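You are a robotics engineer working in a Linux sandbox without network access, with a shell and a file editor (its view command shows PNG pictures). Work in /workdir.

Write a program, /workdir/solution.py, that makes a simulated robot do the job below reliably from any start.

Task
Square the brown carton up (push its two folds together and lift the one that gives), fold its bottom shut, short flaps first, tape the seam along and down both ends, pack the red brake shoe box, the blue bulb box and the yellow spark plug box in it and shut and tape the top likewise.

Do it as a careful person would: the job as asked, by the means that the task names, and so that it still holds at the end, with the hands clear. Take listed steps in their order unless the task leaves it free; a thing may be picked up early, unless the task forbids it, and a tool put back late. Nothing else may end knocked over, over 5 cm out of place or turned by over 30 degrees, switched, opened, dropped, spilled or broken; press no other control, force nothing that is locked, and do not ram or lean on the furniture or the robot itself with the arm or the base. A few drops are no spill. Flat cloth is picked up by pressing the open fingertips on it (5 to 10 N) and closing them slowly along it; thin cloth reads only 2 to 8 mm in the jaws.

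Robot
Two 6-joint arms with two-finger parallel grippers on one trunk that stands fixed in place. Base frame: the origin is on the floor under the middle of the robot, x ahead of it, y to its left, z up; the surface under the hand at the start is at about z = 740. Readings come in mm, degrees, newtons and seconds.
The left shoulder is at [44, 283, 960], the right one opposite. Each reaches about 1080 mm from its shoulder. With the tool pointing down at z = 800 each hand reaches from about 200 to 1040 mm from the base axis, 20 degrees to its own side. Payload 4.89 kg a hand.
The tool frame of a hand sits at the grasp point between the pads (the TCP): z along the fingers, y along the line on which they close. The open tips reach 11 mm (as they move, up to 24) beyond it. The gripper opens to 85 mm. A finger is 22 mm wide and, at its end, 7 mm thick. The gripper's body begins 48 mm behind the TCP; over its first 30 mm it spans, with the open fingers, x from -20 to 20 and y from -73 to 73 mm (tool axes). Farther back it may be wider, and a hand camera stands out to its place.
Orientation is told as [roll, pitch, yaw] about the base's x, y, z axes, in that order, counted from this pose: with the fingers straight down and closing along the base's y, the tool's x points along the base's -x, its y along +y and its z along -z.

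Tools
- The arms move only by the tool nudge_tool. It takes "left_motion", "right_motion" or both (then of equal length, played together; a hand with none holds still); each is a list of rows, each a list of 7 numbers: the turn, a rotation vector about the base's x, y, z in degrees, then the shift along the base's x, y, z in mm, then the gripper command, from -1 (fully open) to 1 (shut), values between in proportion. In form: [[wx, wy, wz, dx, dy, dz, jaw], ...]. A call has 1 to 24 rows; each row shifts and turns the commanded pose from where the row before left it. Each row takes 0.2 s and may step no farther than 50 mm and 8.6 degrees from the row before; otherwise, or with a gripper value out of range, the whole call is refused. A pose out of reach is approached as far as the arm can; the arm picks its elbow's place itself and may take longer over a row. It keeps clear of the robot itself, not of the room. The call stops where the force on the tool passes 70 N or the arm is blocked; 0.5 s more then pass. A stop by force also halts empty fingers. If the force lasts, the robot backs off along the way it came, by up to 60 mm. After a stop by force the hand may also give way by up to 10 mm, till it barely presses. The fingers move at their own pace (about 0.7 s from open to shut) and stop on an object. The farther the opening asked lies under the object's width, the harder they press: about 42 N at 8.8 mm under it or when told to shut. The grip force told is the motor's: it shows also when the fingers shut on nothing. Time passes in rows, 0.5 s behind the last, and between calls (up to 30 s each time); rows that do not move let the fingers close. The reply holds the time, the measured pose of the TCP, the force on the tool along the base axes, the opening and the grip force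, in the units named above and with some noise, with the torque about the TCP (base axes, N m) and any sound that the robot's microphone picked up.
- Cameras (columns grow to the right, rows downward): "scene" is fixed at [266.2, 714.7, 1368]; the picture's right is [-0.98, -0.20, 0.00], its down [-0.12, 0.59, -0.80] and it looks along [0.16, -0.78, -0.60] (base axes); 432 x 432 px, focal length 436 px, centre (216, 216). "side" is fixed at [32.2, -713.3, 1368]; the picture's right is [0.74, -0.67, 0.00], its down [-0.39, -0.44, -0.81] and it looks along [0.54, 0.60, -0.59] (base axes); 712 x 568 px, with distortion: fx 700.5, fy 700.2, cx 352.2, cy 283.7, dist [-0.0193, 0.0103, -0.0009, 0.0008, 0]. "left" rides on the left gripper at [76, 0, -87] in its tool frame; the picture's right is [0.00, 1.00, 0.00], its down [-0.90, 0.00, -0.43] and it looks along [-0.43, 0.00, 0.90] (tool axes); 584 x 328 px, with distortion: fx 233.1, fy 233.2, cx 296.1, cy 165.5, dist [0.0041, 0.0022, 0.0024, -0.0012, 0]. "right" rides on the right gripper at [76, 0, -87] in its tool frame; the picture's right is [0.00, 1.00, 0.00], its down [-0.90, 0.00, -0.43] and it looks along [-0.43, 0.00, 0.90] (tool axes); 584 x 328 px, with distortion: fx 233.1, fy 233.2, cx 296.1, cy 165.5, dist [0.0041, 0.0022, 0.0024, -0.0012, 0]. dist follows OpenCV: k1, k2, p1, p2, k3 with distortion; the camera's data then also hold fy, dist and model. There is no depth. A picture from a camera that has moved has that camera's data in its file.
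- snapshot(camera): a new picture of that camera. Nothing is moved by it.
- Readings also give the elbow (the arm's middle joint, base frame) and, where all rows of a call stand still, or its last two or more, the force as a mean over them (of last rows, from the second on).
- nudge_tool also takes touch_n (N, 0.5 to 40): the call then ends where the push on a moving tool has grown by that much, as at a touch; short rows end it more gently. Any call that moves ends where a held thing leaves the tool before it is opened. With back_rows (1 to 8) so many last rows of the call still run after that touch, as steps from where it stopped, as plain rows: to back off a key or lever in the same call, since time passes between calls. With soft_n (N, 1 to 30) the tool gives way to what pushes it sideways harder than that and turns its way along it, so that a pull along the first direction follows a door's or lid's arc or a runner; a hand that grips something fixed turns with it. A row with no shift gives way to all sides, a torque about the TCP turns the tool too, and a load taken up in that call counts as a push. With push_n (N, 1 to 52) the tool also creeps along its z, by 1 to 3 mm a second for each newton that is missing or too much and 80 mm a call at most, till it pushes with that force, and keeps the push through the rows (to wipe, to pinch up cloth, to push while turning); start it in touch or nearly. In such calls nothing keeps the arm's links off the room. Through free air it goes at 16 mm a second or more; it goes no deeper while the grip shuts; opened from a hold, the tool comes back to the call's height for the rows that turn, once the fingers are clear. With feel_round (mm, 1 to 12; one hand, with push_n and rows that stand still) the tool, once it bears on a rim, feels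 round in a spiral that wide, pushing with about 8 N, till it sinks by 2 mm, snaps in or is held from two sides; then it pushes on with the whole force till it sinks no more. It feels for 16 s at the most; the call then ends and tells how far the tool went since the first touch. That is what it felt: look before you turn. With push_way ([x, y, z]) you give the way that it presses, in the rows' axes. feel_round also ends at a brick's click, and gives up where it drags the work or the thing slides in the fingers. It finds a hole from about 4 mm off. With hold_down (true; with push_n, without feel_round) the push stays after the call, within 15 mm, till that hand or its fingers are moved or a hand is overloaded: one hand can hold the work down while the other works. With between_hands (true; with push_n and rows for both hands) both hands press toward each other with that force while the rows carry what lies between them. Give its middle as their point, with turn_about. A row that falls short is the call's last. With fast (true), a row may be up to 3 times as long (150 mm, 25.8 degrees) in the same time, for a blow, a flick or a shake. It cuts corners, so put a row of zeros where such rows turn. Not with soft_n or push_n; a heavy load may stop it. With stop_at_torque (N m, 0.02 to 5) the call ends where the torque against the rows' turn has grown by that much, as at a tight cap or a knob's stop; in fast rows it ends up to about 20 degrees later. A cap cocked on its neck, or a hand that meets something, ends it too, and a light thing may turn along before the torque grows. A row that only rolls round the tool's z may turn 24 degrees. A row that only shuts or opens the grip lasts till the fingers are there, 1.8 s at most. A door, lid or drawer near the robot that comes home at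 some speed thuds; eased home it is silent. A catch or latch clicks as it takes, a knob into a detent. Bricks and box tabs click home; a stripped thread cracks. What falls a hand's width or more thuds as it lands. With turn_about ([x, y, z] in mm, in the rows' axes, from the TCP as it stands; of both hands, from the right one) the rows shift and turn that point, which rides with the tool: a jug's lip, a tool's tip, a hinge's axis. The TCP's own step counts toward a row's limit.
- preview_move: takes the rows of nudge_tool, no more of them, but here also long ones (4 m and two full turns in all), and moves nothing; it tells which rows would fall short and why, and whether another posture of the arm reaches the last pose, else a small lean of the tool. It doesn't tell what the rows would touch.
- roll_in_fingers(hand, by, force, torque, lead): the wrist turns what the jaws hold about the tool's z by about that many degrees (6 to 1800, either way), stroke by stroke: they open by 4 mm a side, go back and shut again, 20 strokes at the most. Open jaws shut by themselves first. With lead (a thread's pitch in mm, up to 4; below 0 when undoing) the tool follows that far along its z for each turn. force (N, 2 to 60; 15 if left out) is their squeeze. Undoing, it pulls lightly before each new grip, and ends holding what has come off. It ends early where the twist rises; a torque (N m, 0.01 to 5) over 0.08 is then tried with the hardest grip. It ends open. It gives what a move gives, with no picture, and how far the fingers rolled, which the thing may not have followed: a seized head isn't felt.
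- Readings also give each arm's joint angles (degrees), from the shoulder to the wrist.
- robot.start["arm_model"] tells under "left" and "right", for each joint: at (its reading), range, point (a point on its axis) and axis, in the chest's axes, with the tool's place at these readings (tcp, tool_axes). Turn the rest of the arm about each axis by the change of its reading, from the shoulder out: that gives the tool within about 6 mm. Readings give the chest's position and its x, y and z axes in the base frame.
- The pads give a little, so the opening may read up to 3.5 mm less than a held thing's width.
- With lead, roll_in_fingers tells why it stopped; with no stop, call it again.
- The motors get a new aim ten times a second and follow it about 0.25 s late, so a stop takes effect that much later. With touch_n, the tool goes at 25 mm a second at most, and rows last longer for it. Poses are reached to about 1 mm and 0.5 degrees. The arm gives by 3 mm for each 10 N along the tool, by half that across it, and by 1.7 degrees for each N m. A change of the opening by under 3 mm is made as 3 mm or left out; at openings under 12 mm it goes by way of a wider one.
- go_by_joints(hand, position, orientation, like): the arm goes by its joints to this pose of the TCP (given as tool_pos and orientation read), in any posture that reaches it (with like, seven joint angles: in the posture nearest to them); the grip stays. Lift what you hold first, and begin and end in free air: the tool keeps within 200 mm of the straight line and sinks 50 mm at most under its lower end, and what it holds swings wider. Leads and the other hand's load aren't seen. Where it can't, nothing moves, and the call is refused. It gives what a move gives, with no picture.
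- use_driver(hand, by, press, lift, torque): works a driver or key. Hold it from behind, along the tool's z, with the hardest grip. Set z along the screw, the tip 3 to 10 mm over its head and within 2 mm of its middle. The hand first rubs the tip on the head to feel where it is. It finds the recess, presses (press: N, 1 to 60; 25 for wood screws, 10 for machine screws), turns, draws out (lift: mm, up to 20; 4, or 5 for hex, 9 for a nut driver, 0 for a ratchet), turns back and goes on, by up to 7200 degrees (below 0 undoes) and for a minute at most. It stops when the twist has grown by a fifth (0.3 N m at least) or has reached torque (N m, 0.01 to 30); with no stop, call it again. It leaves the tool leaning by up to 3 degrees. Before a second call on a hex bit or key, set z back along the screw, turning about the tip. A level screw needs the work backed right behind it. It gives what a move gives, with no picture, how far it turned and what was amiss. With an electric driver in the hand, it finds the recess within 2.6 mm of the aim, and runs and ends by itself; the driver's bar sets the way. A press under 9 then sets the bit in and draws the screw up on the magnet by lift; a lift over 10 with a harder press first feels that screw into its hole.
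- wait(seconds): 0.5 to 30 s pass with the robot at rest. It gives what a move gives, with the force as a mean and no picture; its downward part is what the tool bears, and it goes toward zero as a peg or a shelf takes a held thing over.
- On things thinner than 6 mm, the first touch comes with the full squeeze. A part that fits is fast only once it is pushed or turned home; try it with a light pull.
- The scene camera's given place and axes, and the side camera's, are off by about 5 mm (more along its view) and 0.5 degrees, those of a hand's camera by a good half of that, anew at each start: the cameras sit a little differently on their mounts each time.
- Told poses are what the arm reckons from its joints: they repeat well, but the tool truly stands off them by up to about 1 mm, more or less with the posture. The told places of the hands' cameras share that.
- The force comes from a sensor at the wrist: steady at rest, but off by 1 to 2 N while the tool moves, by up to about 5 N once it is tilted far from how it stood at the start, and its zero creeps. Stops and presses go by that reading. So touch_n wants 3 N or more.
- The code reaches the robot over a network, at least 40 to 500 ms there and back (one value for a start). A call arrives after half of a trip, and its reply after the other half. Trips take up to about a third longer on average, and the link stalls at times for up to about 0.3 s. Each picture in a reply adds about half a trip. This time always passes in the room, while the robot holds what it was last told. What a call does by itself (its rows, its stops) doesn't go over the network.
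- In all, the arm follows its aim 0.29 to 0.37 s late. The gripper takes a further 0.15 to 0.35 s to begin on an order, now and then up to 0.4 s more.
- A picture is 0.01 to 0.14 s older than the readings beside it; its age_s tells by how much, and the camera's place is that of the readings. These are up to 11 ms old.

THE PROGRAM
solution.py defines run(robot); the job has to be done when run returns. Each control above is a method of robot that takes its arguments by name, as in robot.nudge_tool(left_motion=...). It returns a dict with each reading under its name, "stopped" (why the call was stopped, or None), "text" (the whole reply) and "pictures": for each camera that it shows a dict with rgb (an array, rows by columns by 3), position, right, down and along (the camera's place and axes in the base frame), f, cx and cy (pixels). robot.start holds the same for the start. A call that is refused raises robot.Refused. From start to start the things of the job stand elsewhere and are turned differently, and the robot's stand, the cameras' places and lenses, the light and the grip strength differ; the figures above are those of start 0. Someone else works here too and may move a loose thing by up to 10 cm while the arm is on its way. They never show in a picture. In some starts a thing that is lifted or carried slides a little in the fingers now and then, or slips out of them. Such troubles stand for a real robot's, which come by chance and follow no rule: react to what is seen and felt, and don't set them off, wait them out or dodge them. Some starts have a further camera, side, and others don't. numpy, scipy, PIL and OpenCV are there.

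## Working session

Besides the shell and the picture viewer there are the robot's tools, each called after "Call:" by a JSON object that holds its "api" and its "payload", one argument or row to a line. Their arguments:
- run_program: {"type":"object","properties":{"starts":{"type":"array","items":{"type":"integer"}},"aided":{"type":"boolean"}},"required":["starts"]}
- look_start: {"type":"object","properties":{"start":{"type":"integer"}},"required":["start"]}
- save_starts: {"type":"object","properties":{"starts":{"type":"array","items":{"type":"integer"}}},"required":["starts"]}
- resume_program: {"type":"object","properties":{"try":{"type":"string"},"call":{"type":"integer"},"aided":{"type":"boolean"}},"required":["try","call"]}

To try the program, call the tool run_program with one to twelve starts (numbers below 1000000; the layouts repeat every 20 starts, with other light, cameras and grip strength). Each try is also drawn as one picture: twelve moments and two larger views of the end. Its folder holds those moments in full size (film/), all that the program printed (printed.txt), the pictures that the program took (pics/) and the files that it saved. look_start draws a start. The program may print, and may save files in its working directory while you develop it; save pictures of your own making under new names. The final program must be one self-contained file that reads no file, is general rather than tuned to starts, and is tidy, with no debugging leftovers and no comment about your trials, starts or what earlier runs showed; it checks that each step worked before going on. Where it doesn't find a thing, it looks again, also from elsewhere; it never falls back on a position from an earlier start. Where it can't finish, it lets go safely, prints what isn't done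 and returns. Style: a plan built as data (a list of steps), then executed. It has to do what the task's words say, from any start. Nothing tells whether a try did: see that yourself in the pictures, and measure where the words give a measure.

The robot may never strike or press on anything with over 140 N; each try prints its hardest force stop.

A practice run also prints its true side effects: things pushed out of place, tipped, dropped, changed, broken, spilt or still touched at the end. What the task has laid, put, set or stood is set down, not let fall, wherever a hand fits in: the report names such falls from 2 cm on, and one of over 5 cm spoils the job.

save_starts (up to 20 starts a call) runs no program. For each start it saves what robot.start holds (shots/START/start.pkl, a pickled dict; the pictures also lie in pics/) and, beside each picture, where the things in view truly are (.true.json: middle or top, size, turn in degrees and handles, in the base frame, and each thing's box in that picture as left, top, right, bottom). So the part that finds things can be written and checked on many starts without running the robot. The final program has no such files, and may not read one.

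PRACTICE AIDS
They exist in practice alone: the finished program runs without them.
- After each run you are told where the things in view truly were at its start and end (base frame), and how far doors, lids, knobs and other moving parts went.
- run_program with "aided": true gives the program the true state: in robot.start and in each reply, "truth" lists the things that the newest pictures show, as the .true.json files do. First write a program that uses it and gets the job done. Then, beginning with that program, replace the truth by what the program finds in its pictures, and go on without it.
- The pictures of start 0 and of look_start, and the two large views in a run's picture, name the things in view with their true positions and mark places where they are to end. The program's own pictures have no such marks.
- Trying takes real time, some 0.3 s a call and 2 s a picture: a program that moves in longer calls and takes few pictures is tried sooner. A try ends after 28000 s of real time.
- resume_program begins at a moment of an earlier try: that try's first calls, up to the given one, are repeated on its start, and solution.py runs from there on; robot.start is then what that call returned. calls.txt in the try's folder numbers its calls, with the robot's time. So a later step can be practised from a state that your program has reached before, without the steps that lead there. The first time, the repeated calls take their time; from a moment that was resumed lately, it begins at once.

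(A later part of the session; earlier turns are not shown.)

View /tmp/m.png

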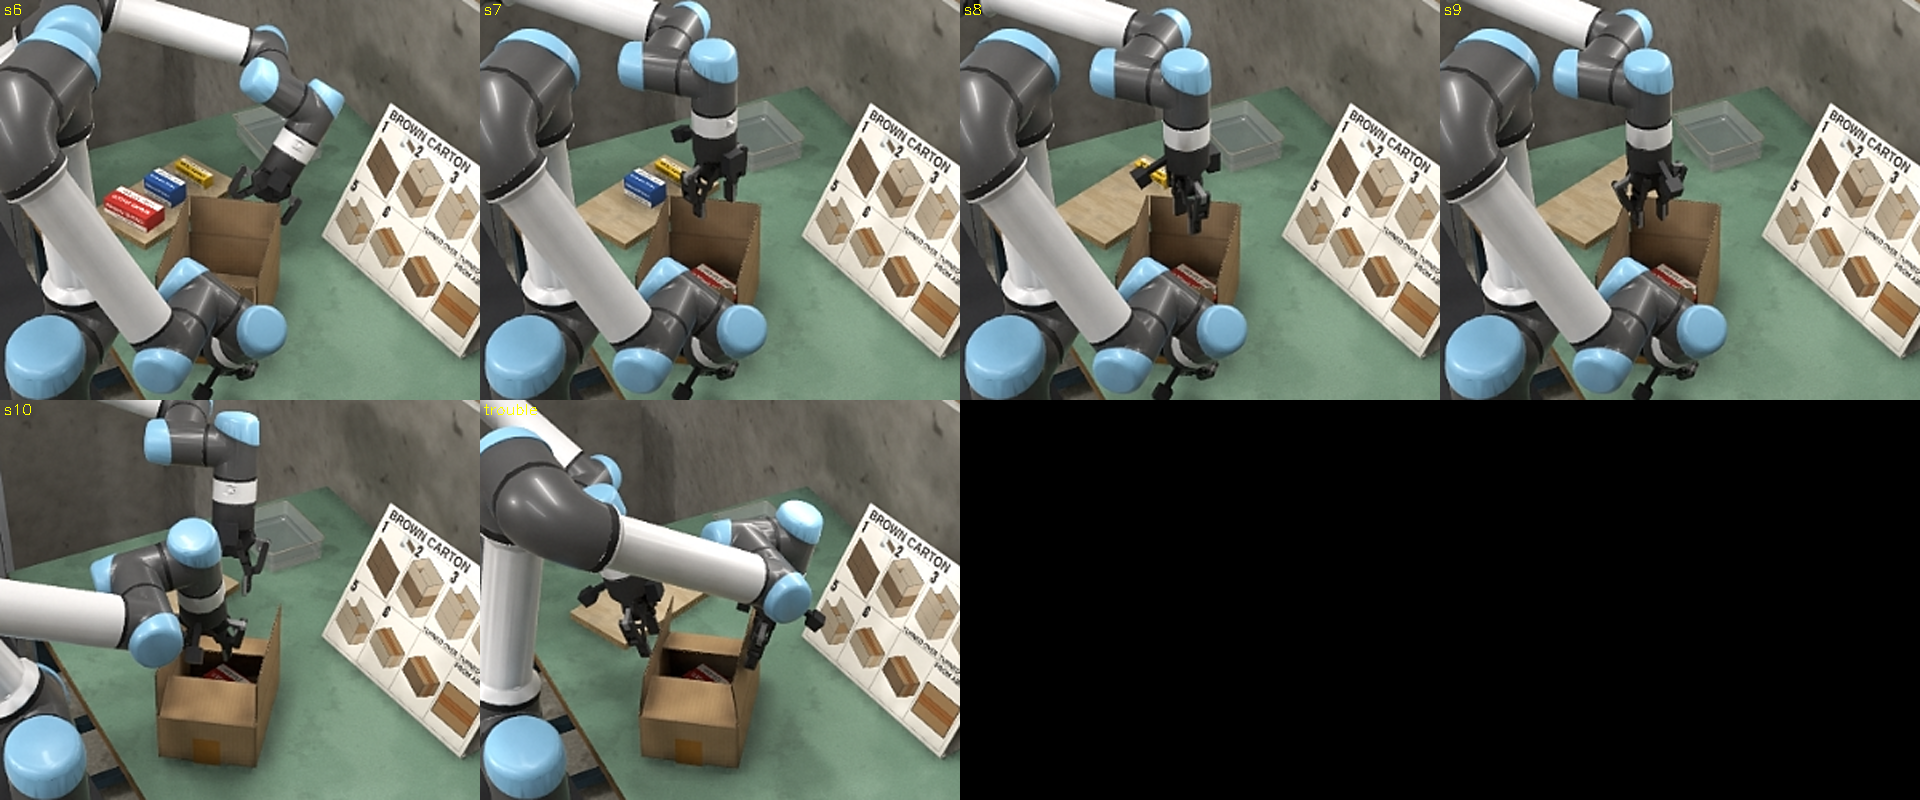

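```bash
cd /workdir; wc -l dev/*.py; cat dev/build.sh; cat dev/job.py
```

```text
    41 dev/aid.py
   109 dev/aid2.py
   229 dev/core.py
    11 dev/crop.py
    31 dev/e_over.py
    15 dev/e_tape.py
    39 dev/geo.py
   399 dev/job.py
    15 dev/ld.py
   117 dev/lib.py
    34 dev/lib0.py
    13 dev/mont.py
   193 dev/motion.py
    65 dev/paths.py
   150 dev/places.py
   186 dev/sight.py
    33 dev/stats.py
    11 dev/t_box.py
    13 dev/t_cal.py
    10 dev/t_map.py
    15 dev/t_place.py
    32 dev/t_see.py
    12 dev/tab.py
   294 dev/things.py
    31 dev/x1.py
    16 dev/x2.py
    17 dev/x3.py
  2131 total
#!/bin/bash
# usage: build.sh final | build.sh [statefile] < body
cd /workdir
cat dev/core.py dev/motion.py dev/sight.py dev/things.py dev/places.py dev/job.py > /tmp/base.py
if [ "$1" = final ]; then cp /tmp/base.py solution.py; else
{ cat /tmp/base.py dev/aid2.py; if [ -n "$1" ]; then echo "STATE='$(cat $1)'"; echo "resume at call $(cut -d' ' -f1 $1)" >&2; else echo "STATE=None"; fi; cat; } > solution.py; fi
python3 -m py_compile solution.py && python3 -m pyflakes solution.py 2>/dev/null | head


# ---------------------------------------------------------------- the job

ROLLER_PUSH, HOLDING_PUSH = 7.0, 24.0


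def survey_views(hand):
    side, y = (1, 130) if hand == 'left' else (-1, -440)
    return [view(vec(380, y, 1270), (350, y, TABLE), -X),
            view(vec(520, y - side * 40, 1200), (480, y - side * 160, TABLE), side * Y),
            view(vec(440, y - side * 110, 1200), (500, y - side * 40, TABLE), -side * Y),
            view(vec(420, y, 1270), (760, y, TABLE), -X)]


def by_hand(hands, poses):
    """A pose or a list of poses for each of two hands, from an array [hand] or [moment, hand]."""
    return dict(zip(hands, np.moveaxis(np.array(poses), -3, 0)))


class Job(Arms):
    """The steps of the plan. Each raises Trouble where it did not work out, and may then be tried again."""

    def __init__(self, robot):
        super().__init__(robot)
        self.blocks['shelf'] = Block(pose((940, 0, 1470)), (200, 1000, 100))
        self.mounts, self.tints = {h: np.eye(4) for h in HANDS}, {}
        self.carton = Carton()
        self.gun = Thing('tape gun', moved(pose(GUN_HEIGHT * Z), GUN), 'red', (1500, 6000), 0.4, 180)
        self.boxes = {hue: Box(hue) for hue in BOX_SIZES}
        self.turning = self.closing = self.way = self.hold = self.gun_zero = None

    # ------------------------------------------------------------ looking

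    def snapshot(self, hand):
        return self.robot.snapshot(camera=hand)['pictures'][hand]

    def look(self, hands):
        return [Picture(self.snapshot(h), self.tints[h], self.mounts[h]) for h in hands]

    def survey(self):
        """Look over the table from several sides, check the cameras against each other, and find the things."""
        shots = {h: [] for h in HANDS}
        for views in zip(*map(survey_views, HANDS)):
            self.go(dict(zip(HANDS, views)))
            for h in HANDS:
                shots[h].append(self.snapshot(h))
        self.tints = {h: table_colour(np.vstack([shot['rgb'] for shot in shots[h]])) for h in HANDS}
        pictures = [Picture(shot, self.tints[h], self.mounts[h]) for h in HANDS for shot in shots[h]]
        calibrate(pictures, list(self.mounts.values()))
        for thing in (self.carton, self.gun, *self.boxes.values()):
            if not thing.spot(pictures):
                self.search(thing)
            self.blocks[thing.name] = thing
        ground = self.blocks['ground'] = Ground(pictures, self.carton, self.gun)
        self.blocks['shelf'] = Block(pose((ground.back - 45, 0, 1470)), (210, 1000, 100))
        leaflet = Thing('leaflet', LEAFLET, 'white', (1e4, 3e5), 0.3, 90)
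        if leaflet.spot(pictures):
            self.blocks['leaflet'] = Block(leaflet.place @ LEAFLET_FOOT @ pose((10, 0, 149)), (10, 210, 149))

    def search(self, thing):
        """Look for a thing all over the table with the free hands."""
        for hand in [h for h in HANDS if not len(self.load[h])]:
            pictures = []
            for T in survey_views(hand):
                self.go({hand: T})
                pictures += self.look([hand])
            if thing.spot(pictures, within=np.inf):
                return
        raise Trouble('the %s was not found' % thing.name)

    def close_in(self, thing, hovers):
        """Take hands to their poses over a thing and look at it from there; follow it if it has been moved."""
        for _ in range(4):
            goals, before = hovers(), thing.place
            self.go(goals)
            if not thing.spot(self.look(HANDS if thing is self.carton else goals)):
                self.search(thing)
            elif np.max(np.divide(apart(before, thing.place), (8, 4))) < 1:
                return
        raise Trouble('the %s does not stay put' % thing.name)

    def clutter(self):
        return {name: block for name, block in self.blocks.items() if block is not self.carton}

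    def reach(self, goals):
        """Go straight to these poses, expecting to touch nothing."""
        if not self.run(goals, step=5, touch_n=7):
            raise Trouble('something was in the way')

    def squeeze(self, hands, goals, axis):
        """Take two hands toward each other; the force that each of them then feels."""
        self.wait()
        before = [self.force(h) for h in hands]
        self.move(by_hand(hands, goals), step=5)
        return [abs((self.force(h) - f) @ axis) for h, f in zip(hands, before)]

    # ------------------------------------------------------------ the carton

    def square(self):
        """Push the two folds together, lift the one that gives, and bend it over till the creases have set."""
        carton, ground = self.carton, self.blocks['ground']
        goal, mirrored, _ = squaring_place(carton.place, ground, self.clutter())
        hands = HANDS[::-1] if mirrored else HANDS
        low, rising = hands

        def hands_at(angles):
            return lifting_hands(carton.place, goal, angles, mirrored)

        def spread(up):
            poses, u = hands_at([3])[0], carton.place[:3, 0]
            free = [ground.beside(place(T, cuboid((-11, 11), (-40, 0, 40), (0,)))).min() for T in poses]
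            gaps = 16 + np.clip(np.array(free) - 20, 8, 22)
            return by_hand(hands, [shifted(T, s * g * u + up * Z) for T, s, g in zip(poses, (-1, 1), gaps)])

        self.jaw = {low: 60.0, rising: 50.0}
        self.close_in(carton, lambda: spread(60))
        self.move(spread(35))
        self.reach(spread(0))
        if min(self.squeeze(hands, hands_at([3]), carton.place[:3, 0])) < 15:
            raise Trouble('the folds were not caught')
        self.move(by_hand(hands, hands_at([*np.arange(6, 61, 2), *np.arange(62, 95, 1.5)])))
        away = shifted(backed(self.aim[low], 60), -25 * goal[:3, 0])
        self.move({low: [away, shifted(away, 200 * Z)]})
        self.move({rising: hands_at(np.arange(95, 138, 2))[:, 1]})
        self.wait(3.5)
        self.move({rising: hands_at(np.arange(134, 100, -4))[:, 1]})
        self.shift(rising, 15 * goal[:3, 0] + 20 * Z, step=5)
        self.shift(rising, 50 * goal[:3, 0] + 60 * Z, step=15)
        self.turning = carton.place = goal @ pose((8, 0, 0), rot(Z, 180 * mirrored))
        carton.reshape(90 if mirrored else -90)
        self.closing = closing_place(self.turning, ground, self.clutter())[0]

    def stand(self, end):
        """Turn the carton, a quarter at a time, till it stands at its place with this end up."""
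        carton = self.carton

        def best_tilt(start, goal, roll, quarter):
            tilts = np.arange(-45, 46, 15) - quarter / 2
            rooms = [carrying_room(start, goal[None], roll, quarter, t, carton.folds, self.clutter())[0] for t in tilts]
            return max(zip(np.minimum(rooms, ENOUGH) - np.abs(tilts + quarter / 2) / 10, tilts))

        for _ in range(6):
            to_go = wrap(ROLL_WITH_END_UP[end] - carton.roll)
            if not to_go and np.max(np.divide(apart(carton.place, self.closing), (25, 8))) < 1:
                return
            plans = []
            for quarters in ([[-90, -90], [90, 90]] if abs(to_go) > 90 else [[to_go]]):
                for rolls in (quarters, quarters + [0], [0] + quarters, [0] + quarters + [0]):
                    for between in (self.turning, self.closing):
                        stops = [carton.place] + [between] * (len(rolls) - 1) + [self.closing]
                        legs = [(a, b, carton.roll + sum(rolls[:i]), q)
                                for i, (a, b, q) in enumerate(zip(stops, stops[1:], rolls))]
                        rooms, tilts = zip(*[best_tilt(*leg) for leg in legs])
                        plans.append((min(*rooms, 15) - 3 * len(legs), stops[1], rolls[0], tilts[0]))
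            self.carry(*max(plans, key=lambda plan: plan[0])[1:])
        raise Trouble('the carton does not stand at its place')

    def carry(self, goal, quarter, tilt):
        """Clamp the carton by its end walls, roll it by `quarter` on its way to the goal, and set it down."""
        carton = self.carton
        before, after = (middle_height(carton.roll + q, carton.folds) for q in (0, quarter))
        self.jaw = {h: 70.0 for h in HANDS}
        self.close_in(carton, lambda: by_hand(HANDS, carton.place @ clamp_hover(before, tilt)))
        self.move(by_hand(HANDS, carton.place @ clamp_hands(before, tilt, 15)), step=15)
        forces = self.squeeze(HANDS, carton.place @ clamp_hands(before, tilt, -8), carton.place[:3, 0])
        if min(forces) < 10:
            raise Trouble('the carton was not caught')
        self.move(by_hand(HANDS, carrying_hands(carton.place, goal, carton.roll, quarter, tilt, carton.folds,
                                                np.linspace(0, 1, 16))), step=20)
        carton.place = goal
        carton.reshape(wrap(carton.roll + quarter))
        self.move(by_hand(HANDS, [goal @ clamp_hands(after, tilt + quarter, g) for g in (-8, 5)]), step=4)
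        self.move(by_hand(HANDS, goal @ clamp_hover(after, tilt + quarter)), step=20)
        if not carton.spot(self.look(HANDS), within=40):
            raise Trouble('the carton is not where it was set down')

    def fold(self, end, kind):
        """Fold two facing flaps in, and hold them till their creases have set."""
        carton = self.carton
        hands = max((HANDS, HANDS[::-1]), key=lambda h: folding_room(carton.place[None], end, kind, h, self.clutter()))

        def hands_at(angles, gap_mm=0.0, up=0.0):
            return by_hand(hands, [carton.rim(end) @ pose(up * Z) @ flap_hands(kind, a, gap_mm) for a in angles])

        self.jaw = {h: 50.0 for h in HANDS}
        self.close_in(carton, lambda: {h: T[0] for h, T in hands_at([0], 20, 70).items()})
        self.move(hands_at([0], 20, 40))
        self.reach(hands_at([0], 20))
        self.move(hands_at(np.linspace(0, PUSHED_TO[end, kind], 20)), step=10)
        self.wait(5)
        self.move(hands_at(np.linspace(PUSHED_TO[end, kind], RESTS_AT[kind] - 30, 9)), step=20)
        self.move(hands_at([RESTS_AT[kind] - 30], 10, 80))
        carton.folds[end, kind] = RESTS_AT[kind]
        carton.reshape(carton.roll)
        carton.spot(self.look(HANDS), within=40)

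    # ------------------------------------------------------------ the tape

    def take_gun(self):
        def grip():
            return self.gun.place @ pose(GUN_HEIGHT * Z) @ GUN_GRIP

        self.jaw['right'] = 45.0
        self.close_in(self.gun, lambda: {'right': backed(grip(), 110)})
        self.move({'right': backed(grip(), 50)})
        self.reach({'right': grip()})
        self.grip('right', SHUT)
        if abs(self.width('right') - HANDLE_WIDTH) > 5:
            raise Trouble('the gun was not caught by its handle')
        self.gun_zero, self.load['right'] = None, riding(GUN_SPHERES, GUN_GRIP)
        del self.blocks[self.gun.name]
        self.check_gun()
        self.shift('right', 130 * Z, step=15)
        self.check_gun()

    def check_gun(self):
        """See how the gun sits in the fingers: it may have slid, or turned about the line on which they close.

        The first look, with the gun still on the table, sets the zero."""
        picture, tool = self.look(['right'])[0], self.pose('right')

        def hold(turn, along):
            return pose(GUN_GRIP[:3, 3] + along * X, rot(Y, turn) @ GUN_GRIP[:3, :3])

        rows = np.arange(40, 150)
        widths = picture.hues['red'][rows, 170:420].sum(1)
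        if np.median(widths) < 40:
            raise Trouble('the gun has slipped out of the fingers')
        eye, rays = picture.rays(np.column_stack([picture.K[0, 2] + 0 * rows, rows]))
        depths = picture.K[0, 0] * 20 / np.maximum(widths, 1) / (rays @ picture.told[:3, 2])
        handle = place(GUN_GRIP @ inv(tool), eye + rays * depths[:, None]) - (GUN_GRIP[0, 3], 0, 18)
        turn = np.degrees(np.median(handle[:, 2] / handle[:, 0]))
        along = max(range(-40, 16), key=lambda a: agreement([picture], moved(tool @ inv(hold(turn, a)), GUN[1:]))[0])
        if self.gun_zero is None:
            self.gun_zero = vec(turn, along)
        turn, along = (turn, along) - self.gun_zero
        self.hold = hold(turn, along if abs(along) > 6 else 0)
        return vec(turn, along), self.gun_zero

    def put_gun_back(self):
        def grip():
            return self.gun.place @ pose(GUN_HEIGHT * Z) @ self.hold

        self.go({'right': shifted(grip(), 130 * Z)})
        self.check_gun()
        self.move({'right': shifted(grip(), 15 * Z)}, step=20)
        self.touch('right', shifted(grip(), -6 * Z), 4, 3)
        self.hold, self.load['right'], self.blocks[self.gun.name] = None, NO_LOAD, self.gun
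        self.grip('right', 45.0)
        self.move({'right': backed(self.aim['right'], 110)}, step=20)
        self.gun.spot(self.look(['right']))

    def hold_flaps(self, rim, hold, angles):
        """Press both long flaps shut, and the carton on the table, with two fingertips of the left hand."""
        for angle in angles:
            T, self.jaw['left'] = holding_hand(*hold, angle)
            self.move({'left': rim @ T}, step=10)
        self.hold_down('left', HOLDING_PUSH)

    def look_down_on(self, thing, frame, hand, height):
        """Pictures of a thing from over a frame on it, with the hand turned as suits the arm."""
        def hover():
            views = [[view(place(frame(), (x, y, height)), frame()[:3, 3], heading(a))]
                     for x, y in ((0, 0), (-70, 0), (70, 0), (0, 70), (0, -70)) for a in range(0, 360, 45)]
            return {hand: views[self.easiest(hand, views)][0]}

        self.close_in(thing, hover)

    def roll(self, rim, start, stop, way, lean):
        """Press the roller on and roll it along with an even push; yields each place that it gets to."""
        def roller(point, depth):
            return rim @ gun_at(*(point + depth * vec(*way)), lean) @ self.hold

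        def lacking():
            return ROLLER_PUSH + (self.force('right') - unloaded) @ rim[:3, :3] @ vec(way[0], 0, way[1])

        self.move({'right': roller(start, -16)}, step=20)
        self.wait()
        unloaded, self.sounds = self.force('right'), ''
        depth = 14 - self.touch('right', roller(start, 14), 4, 3)
        self.move({'right': roller(start, depth)})
        for _ in range(6):
            if abs(lacking()) > 1.2:
                depth += np.clip(lacking() / 3, -2, 2)
                self.move({'right': roller(start, depth)})
        for point in np.linspace(start, stop, int(np.linalg.norm(np.subtract(stop, start)) / 20) + 2)[1:]:
            self.move({'right': roller(point, depth)}, step=6)
            depth += np.clip(lacking() / 7, -1.5, 1.5)
            yield point

    def tape(self, end):
        carton = self.carton

        def guide(*stops):
            self.move({'right': [rim @ gun_at(*stop) @ self.hold for stop in stops]}, step=15)

        self.jaw['left'] = WIDE
        self.close_in(carton, lambda: {'left': carton.rim(end) @ shifted(holding_hand(*FIRST_HOLD, 45)[0], 60 * Z)})
        self.hold_flaps(carton.rim(end), FIRST_HOLD, (45, 55, 64, 73, 82, 91))
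        carton.folds[end] = 90
        carton.reshape(carton.roll)
        self.look_down_on(carton, lambda: carton.rim(end), 'right', 280)
        rim = carton.rim(end)
        self.take_gun()
        self.travel('right', rim @ gun_at(*GUN_ARRIVES) @ self.hold)
        self.check_gun()
        guide((GUN_ARRIVES[0], FIRST_END[0][1], GUN_ARRIVES[2]))
        list(self.roll(rim, *FIRST_END))
        guide((-AT_END - 12, -4, 5), (-AT_END - 12, 32, 5))
        holding = True
        for along, _ in self.roll(rim, *SEAM):
            if holding and along > FIRST_HOLD_UNTIL - 5:
                self.shift('left', 25 * Z, step=10)
                self.move({'left': shifted(backed(self.aim['left'], 120), -60 * rim[:3, 1])})
                holding = False
        T, self.jaw['left'] = holding_hand(*SECOND_HOLD)
        self.travel('left', rim @ shifted(T, 50 * Z))
        self.hold_flaps(rim, SECOND_HOLD, [90])
        guide((120, ON_SEAM + 12, SEAM[3]), (AT_END + 16, ON_SEAM + 8, -45), (AT_END + 16, -6, SECOND_END[3]))
        list(self.roll(rim, *SECOND_END))
        self.sounds = ''
        guide((AT_END + 25, -56, SECOND_END[3]), GUN_LEAVES)
        self.shift('left', 60 * Z, step=15)
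        self.put_gun_back()

    # ------------------------------------------------------------ the boxes

    def take_box(self, box):
        def grips():
            return [box.body() @ pose(R=rot(Z, a)) @ box_grip(box.hue, box.size) for a in (0, 180)]

        def grip():
            return grips()[self.easiest('left', [[shifted(T, 90 * Z)] for T in grips()])]

        self.jaw['left'] = min(box.size[1] + 26, WIDE)
        self.close_in(box, lambda: {'left': shifted(grip(), 90 * Z)})
        goal = min(grips(), key=lambda T: apart(T, self.aim['left'])[1])
        self.move({'left': shifted(goal, 40 * Z)})
        self.reach({'left': goal})
        self.grip('left', box.size[1] - 9)
        if abs(self.width('left') - box.size[1]) > 5:
            raise Trouble('the %s was not caught' % box.name)
        self.load['left'] = riding(box.spheres(), box_grip(box.hue, box.size))
        del self.blocks[box.name]
        self.shift('left', 90 * Z, step=15)

    def check_box(self, box):
        """The tool's pose in the held box's frame, as its camera sees it."""
        pictures, grip = self.look(['left']), box_grip(box.hue, box.size)

        def hold(p):
            return pose(grip[:3, 3] + (p[1], 0, p[2]), rot(Y, p[0]) @ grip[:3, :3])

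        def seen(p):
            return agreement(pictures, moved(self.pose('left') @ inv(hold(p)), [(box.hue, centred(box.size))]))

        p = climb(lambda p: seen(p)[0], (5, 5, 5), (1, 0.3))
        self.slid = p, seen(p)
        return hold(p)

    def pack(self, hue):
        box, carton = self.boxes[hue], self.carton
        if self.way is None:
            self.way = max(range(4), key=lambda way: packing_room(carton.place[None], way, self.clutter()))
        self.take_box(box)
        self.check_box(box)

        def hands():
            return carton.place @ packing_hands(hue, box.size, self.way)

        self.close_in(carton, lambda: {'left': hands()[0]})
        self.check_box(box)
        above, inside, over, down = hands()
        self.move({'left': [inside, over, shifted(down, 8 * Z)]}, step=15)
        self.touch('left', shifted(down, -8 * Z), 3, 3)
        self.load['left'] = NO_LOAD
        self.grip('left', box.size[1] + 8)
        self.move({'left': [over, inside, above]}, step=20)
        body = carton.place @ packed_pose(hue, box.size, self.way)
        box.place = flat_pose(*body[:2, 3], yaw_of(body))
        box.lay(2 * CARD, box.size)
        if not Thing.spot(box, self.look(['left']), 40):
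            raise Trouble('the %s is not in the carton' % box.name)


PLAN = [('look over the table', Job.survey),
        ('square the carton up', Job.square),
        ('stand it bottom up', Job.stand, BOTTOM),
        ('fold the short bottom flaps', Job.fold, BOTTOM, SHORT_FLAPS),
        ('fold the long bottom flaps', Job.fold, BOTTOM, LONG_FLAPS),
        ('tape the bottom', Job.tape, BOTTOM),
        ('stand it upright', Job.stand, TOP),
        ('pack the red brake shoe box', Job.pack, 'red'),
        ('pack the blue bulb box', Job.pack, 'blue'),
        ('pack the yellow spark plug box', Job.pack, 'yellow'),
        ('fold the short top flaps', Job.fold, TOP, SHORT_FLAPS),
        ('fold the long top flaps', Job.fold, TOP, LONG_FLAPS),
        ('tape the top', Job.tape, TOP)]
```

```bash
cd /workdir; cat dev/things.py
```

```text
# ---------------------------------------------------------------- the things and the ways to handle them

CARD = 3.5
LONG, SHORT, FLAP = 240.0, 170.0, 85.0
LONG_HINGE, SHORT_HINGE = 50.5, 47.0
BOTTOM, TOP = 0, 1
SHORT_FLAPS, LONG_FLAPS = 0, 1
ROLL_WITH_END_UP = {BOTTOM: 180, TOP: 0}
RIM_HEIGHT = {BOTTOM: 2 * LONG_HINGE + FLAP, TOP: 2 * LONG_HINGE + CARD}
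# Card springs back: how far each pair of flaps is pushed (less over the packed boxes), and where it then rests.
PUSHED_TO = {(BOTTOM, SHORT_FLAPS): 128, (TOP, SHORT_FLAPS): 112, (BOTTOM, LONG_FLAPS): 90, (TOP, LONG_FLAPS): 90}
RESTS_AT = {SHORT_FLAPS: 85, LONG_FLAPS: 53}
FLAT_CARTON = [('card', cuboid((-121, 291), (-134, 134), (2, 9)))]

# The gun's frame: x along the handle toward the head, y toward the roll, z along the roller's axis.
GUN = [('handle', np.vstack([cuboid((-55, 76), (-11, 11), (-10, 10)), cuboid((-55, 76), (-5, 5), (-16, 16))])),
       ('roll', drum(130.5, 26, 53, (-24, 24))), ('handle', drum(130.5, 26, 35.5, (26,)))]
GUN_HEIGHT, HANDLE_WIDTH = 29.0, 22.0
GUN_SPHERES = vec((-42, 0, 0, 20), (-10, 0, 0, 20), (22, 0, 0, 20), (131, 26, 0, 59), (192, -13, 0, 34),
                  (224, -26, 16, 20), (224, -26, -16, 20))
GUN_GRIP = aim((59, 0, 4), X * sind(22) - Z * cosd(22), -X)
ROLLER, ROLLER_RADIUS = vec(235, -33, 0), 12.5

BOARD_SIZE = vec(280, 160, 18)
BOARD = [('wood', centred(BOARD_SIZE) + BOARD_SIZE[2] / 2 * Z)]
LEAFLET_FOOT = pose((-96, 0, 0), rot(Y, 27))
LEAFLET = [('paper', place(LEAFLET_FOOT, cuboid((0,), (-210, 210), (0, 297))))]
BOX_SIZES = {'red': (115, 56, 36), 'blue': (78, 46, 44), 'yellow': (90, 28, 27)}
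# Where each box goes so that the hand fits in beside it: x, y, yaw and roll in the carton, and the grip's offset.
PACKING = {'red': (-53, -11, -56, -5, 14), 'blue': (57, -18, -127, 8, 8), 'yellow': (-3, 32, 139, -8, -20)}


def carton_parts(roll, folds):
    """The panels of the squared carton over its place on the table; x runs along the long walls.

    `folds[end, kind, side]` are the angles of the flaps."""
    panels = []
    for kind, (out, across, half, wide, hinge) in enumerate(((X, Y, LONG / 2, SHORT / 2, SHORT_HINGE),
                                                             (Y, X, SHORT / 2, LONG / 2, LONG_HINGE))):
        for side in (0, 1):
            axes = np.array([(2 * side - 1) * out, across, Z])
            panels.append(cuboid((half, half + CARD), (-wide - CARD, wide + CARD), (-hinge, hinge)) @ axes)
            for end in (BOTTOM, TOP):
                flap = place(pose((half, 0, hinge), rot(Y, -folds[end, kind, side])),
                             cuboid((0, CARD), (-wide, wide), (0, FLAP)))
                panels.append(flap * (1, 1, 2 * end - 1) @ axes)
    turned = np.array(panels) @ rot(X, roll).T
    return [('open card', panel - turned[..., 2].min() * Z) for panel in turned]


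def middle_height(roll, folds):
    return carton_parts(roll, folds)[0][1][:, 2].mean()


def outline_of(parts):
    """Points all round the parts' footprint."""
    corners = np.vstack([points for _, points in parts])
    xs, ys = np.linspace(corners.min(0), corners.max(0), 7).T[:2]
    return np.vstack([cuboid(xs, ys[::6], (0,)), cuboid(xs[::6], ys, (0,))])


def block_round(T, parts):
    corners = np.vstack([points for _, points in parts])
    return Block(T @ pose((corners.min(0) + corners.max(0)) / 2), np.ptp(corners, axis=0) / 2)


def riding(spheres, grip):
    """Spheres of a held thing, in the frame of the tool that stands at `grip` in the thing's frame."""
    return np.column_stack([place(inv(grip), spheres[:, :3]), spheres[:, 3]])


def backed(T, distance):
    return T @ pose((0, 0, -distance))


def fingertips(point, outward, lean, width, up=Z):
    """The hand leaning from `up` toward `outward`, camera outside, the inner edge of both tips at `point`."""
    T = aim(point, -up * cosd(lean) - outward * sind(lean), outward)
    return T @ pose((FINGER / 2, 0, -tip_length(width)))


def squaring_hands(angle):
    """Hand poses at the low fold and at the rising fold, in the frame of the carton's lower long wall.

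    On its way up the second hand turns so that one finger comes to bear on the top wall: from there on it
    holds the carton by itself."""
    lean = np.clip(angle - 65, 0, 30)
    squeeze = np.interp(angle, (8, 15, 25), (16, 8, 0))
    rise = 22 * sind(lean)
    low = vec(-121 + squeeze + rise * cosd(angle) - np.interp(angle, (20, 70), (0, 3)), 0, 1 + rise)
    tilt, twist = np.interp(angle, (40, 68), (0, 26)), np.interp(angle, (68, 88), (0, 60))
    depth = np.interp(angle, (0, 30, 70, 86, 92, 110, 135), (15, 22, 20, 20, 25, 25, 23.5))
    height = max(1, 2 * CARD + SHORT * sind(angle) - depth)
    at_corner = SHORT * cosd(angle) + CARD * sind(angle) - (depth - CARD) * sind(tilt) * sind(twist)
    on_wall = ((height - CARD) * cosd(angle) + CARD) / sind(angle) if angle > 60 else at_corner
    high = vec(120 + max(at_corner, on_wall) - squeeze, 22 - 18 * sind(tilt), height)
    turned = pose(high, rot(Z, -twist) @ rot(X, -tilt)) @ fingertips(vec(0, -25, 0), X, 0, 50)
    return np.array([fingertips(low, -X, lean, 60), turned])


def clamp_hands(height, tilt, gap_mm):
    """Hand poses on the two end walls at a height over the carton's place, tilted about its length."""
    return np.array([fingertips(s * X * (LONG / 2 + CARD + gap_mm) + height * Z, s * X, 30, 70, rot(X, tilt) @ Z)
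                     for s in (-1, 1)])


def flap_hands(kind, angle, gap_mm=0.0):
    """Hand poses on two facing flaps folded in by `angle`, from the middle of the long flaps' hinges (the rim)."""
    axis, half, height = (Y, SHORT / 2, 0) if kind == LONG_FLAPS else (X, LONG / 2, SHORT_HINGE - LONG_HINGE)
    radius = 60.0
    lean = np.interp(angle, (0, 60), (12, 24)) if kind == LONG_FLAPS else np.interp(angle, (90, 135), (18, 12))
    out = half - radius * sind(angle) + (CARD + gap_mm) * cosd(angle)
    up = height + radius * cosd(angle) + (CARD + gap_mm) * sind(angle)
    return np.array([fingertips(s * out * axis + up * Z, s * axis, lean, 50) for s in (-1, 1)])


def gun_at(along, up, lean):
    """The gun's pose with its roller's axis at (along, up) from the rim, rolling toward the rim's +x."""
    return aim(vec(along, 0, up), Y, X * sind(lean) - Z * cosd(lean)) @ pose(-ROLLER)


def holding_hand(along, stagger, radius, lean, angle=90):
    """The pose (from the rim) and the opening that keep a fingertip on the same spot of each long flap as it shuts.

    The spots are `radius` from the hinges and `stagger` before and behind `along`, so that the hand can lean aside."""
    across = SHORT / 2 - radius * sind(angle) + CARD * cosd(angle)
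    width = min(2 * np.hypot(stagger, across) - 7, WIDE)
    middle = vec(along, 0, radius * cosd(angle) + CARD * sind(angle))
    return fingertips(middle, -unit((across, stagger, 0)), lean, width) @ pose(-FINGER * X), width


AT_END, ON_SEAM = LONG / 2 + CARD + ROLLER_RADIUS, CARD + ROLLER_RADIUS
# The roller's straight runs: from and to (along, up), the way that it presses, and the gun's lean.
FIRST_END = ((-AT_END, -56), (-AT_END, -4), (1, 0), 5)
SEAM = ((-117, ON_SEAM), (120, ON_SEAM), (0, -1), -20)
SECOND_END = ((AT_END, -6), (AT_END, -56), (-1, 0), -68)
GUN_ARRIVES, GUN_LEAVES = (-AT_END - 35, 20, 5), (AT_END + 25, 105, -60)
# The other hand holds the flaps shut till the roller is on them, and steadies the carton for the second end.
FIRST_HOLD, FIRST_HOLD_UNTIL, SECOND_HOLD = (80, 29, 62, 45), -78, (-85, 0, 44, 15)


def box_grip(hue, size):
    """The tool's pose in a box's frame."""
    return pose((PACKING[hue][4], 0, size[2] / 2 + tip_length(size[1]) - 20), DOWN)


def packed_pose(hue, size, way):
    """A box's pose just over the floor of the upright carton, in one of four mirrored layouts."""
    x, y, yaw, roll, _ = PACKING[hue]
    T = pose((x, y, 2 * CARD + 3 + size[2] / 2 + size[1] / 2 * sind(abs(roll))), rot(Z, yaw) @ rot(X, roll))
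    return pose(R=rot(Z, 180 * (way // 2))) @ (MIRROR @ T @ MIRROR if way % 2 else T)


class Ground:
    """A map of the table top: how far each spot is from the edge and from anything that lies on it."""
    CELL, HEIGHT = 5.0, 75.0
    CORNER = vec(100, -1150, TABLE)

    def __init__(self, pictures, carton, gun):
        cells = self.CORNER + self.CELL * np.stack([*np.mgrid[:250, :380], np.zeros((250, 380))], -1)
        green = np.max([p.sample(p.hues['table'] * (p.light > -0.7), cells) for p in pictures], 0) > 0.6
        green = ndimage.binary_opening(ndimage.binary_closing(green), iterations=2)
        labels, _ = ndimage.label(ndimage.binary_opening(green, np.ones((13, 13))))
        areas = np.bincount(labels[labels > 0])
        spots = cells[np.isin(labels, np.flatnonzero(areas > areas.max() / 8))]
        (x, y), size, yaw = cv2.minAreaRect(np.float32(spots[:, :2]))
        self.table = Block(flat_pose(x, y, yaw, TABLE - 100), (size[0] / 2, size[1] / 2, 100))
        self.front, self.back = np.percentile(spots[:, 0], (0.2, 99.8))
        taken = ~green & (self.table.distance(cells - 100 * Z) < -15) & (carton.distance(cells + 5 * Z) > 14)
        taken = ndimage.binary_opening(taken) | (gun.distance(cells + GUN_HEIGHT * Z) < 0)
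        self.free = self.CELL * (ndimage.distance_transform_edt(~taken) - ndimage.distance_transform_edt(taken))

    def beside(self, points):
        index = np.nan_to_num((points - self.CORNER)[..., :2]) / self.CELL
        return ndimage.map_coordinates(self.free, np.moveaxis(index, -1, 0), order=1, mode='nearest')

    def distance(self, points):
        beside, over = self.beside(points), points[..., 2] - TABLE - self.HEIGHT
        return np.hypot(np.maximum(beside, 0), np.maximum(over, 0)) + np.minimum(np.maximum(beside, over), 0)

    def room_for(self, frames, outline, overhang=0.0):
        """For each frame, the room that a footprint has there."""
        points = place(frames, outline)
        return np.minimum(self.beside(points), 20 + overhang - self.table.distance(points - 100 * Z)).min(-1)


class Thing:
    """Something on the table: its painted parts over a level pose, and where it was last seen."""

    def __init__(self, name, parts, hue, area, least, spin):
        self.name, self.parts, self.hue, self.area, self.least, self.spin = name, parts, hue, area, least, spin
        self.place = None

    def corners(self):
        return np.vstack([points for _, points in self.parts])

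    def middle(self):
        return place(self.place, (self.corners().min(0) + self.corners().max(0)) / 2)

    def distance(self, points):
        return np.min([block_round(self.place, [part]).distance(points) for part in self.parts], 0)

    def best_fit(self, pictures, within):
        """The best pose no farther than `within` from the last, the weight that it covers and how well it fits."""
        top, first = self.corners()[:, 2].max(), self.parts[0][1].mean(0) * (1, 1, 0)
        seeds = spun([T for p in pictures for T in p.patches(self.hue, TABLE + 0.7 * top, *self.area)], self.spin)
        seeds = [T @ pose(-first * (len(self.parts) < 4)) for T in seeds]
        if self.place is not None:
            seeds = [self.place] + [T for T in seeds if apart(T, self.place)[0] < within]
        return fit(pictures, self.parts, seeds, np.clip(np.ptp(self.corners()[:, 0]) / 12, 8, 30))

    def spot(self, pictures, within=140):
        T, _, quality = self.best_fit(pictures, within)
        if quality >= self.least:
            self.place = T
        return quality >= self.least


class Carton(Thing):
    """Flat at first (roll None), then a tube that is rolled about its length."""

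    def __init__(self):
        super().__init__('carton', FLAT_CARTON, 'card', (1.5e4, 3e5), 0.4, 90)
        self.roll, self.folds = None, np.zeros((2, 2, 2))

    def reshape(self, roll):
        self.roll, self.parts = roll, carton_parts(roll, self.folds)

    def distance(self, points):
        return block_round(self.place, self.parts).distance(points)

    def rim(self, end):
        return self.place @ pose(RIM_HEIGHT[end] * Z)

    def spot(self, pictures, within=140):
        before = self.place
        if not super().spot(pictures, within):
            return False
        other_way = self.place @ pose((SHORT * (self.roll is None), 0, 0), rot(Z, 180))
        if before is None:
            flip = self.slot_depth(pictures, other_way) > self.slot_depth(pictures, self.place)
        else:
            flip = apart(before, other_way)[1] < apart(before, self.place)[1]
        if flip:
            self.place = other_way
        return True

    @staticmethod
    def slot_depth(pictures, T):
        """How dark it is where the flat carton has the slots between its upper flaps."""
        depths = []
        for v in (*range(-125, -55, 10), *range(65, 135, 10)):
            for p in pictures:
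                across = place(T, [(u, v, 11) for u in np.arange(38, 63)])
                if p.sample(p.hues['card'], across[[0, -1]]).min() > 0.5:
                    light = p.sample(p.light, across)
                    depths.append(np.median(light) - light.min())
        return np.mean(depths or [0])


class Box(Thing):
    """A box that lies on the board, the table or the carton's floor, on its back or on its side."""

    def __init__(self, hue):
        super().__init__(hue + ' box', None, hue, (250, 1.1e4), 0.35, 360)
        self.lay(BOARD_SIZE[2], vec(*BOX_SIZES[hue]))

    def lay(self, level, size):
        self.level, self.size = level, size
        self.parts = [(self.hue, centred(size) + (level + size[2] / 2) * Z)]

    def spheres(self):
        radius = np.hypot(*self.size[1:]) / 2
        return np.array([(x, 0, 0, radius) for x in np.linspace(-1, 1, 3) * (self.size[0] - radius) / 2])

    def body(self):
        return self.place @ pose((self.level + self.size[2] / 2) * Z)

    def spot(self, pictures, within=140):
        before = self.place, self.level, self.size
        if self.place is not None and super().spot(pictures, within) and apart(before[0], self.place)[0] < 12:
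            return True
        found = []
        for level, order in itertools.product((BOARD_SIZE[2], 0), ([0, 1, 2], [0, 2, 1])):
            self.place = before[0]
            self.lay(level, vec(*BOX_SIZES[self.hue])[order])
            T, total, quality = self.best_fit(pictures, within)
            if quality >= self.least:
                found.append((total * (1.06 if order[1] == 1 else 1) * (1.03 if level else 1), T, level, self.size))
        self.place, *lie = max(found, key=lambda f: f[0])[1:] if found else before
        self.lay(*lie)
        return bool(found)
```

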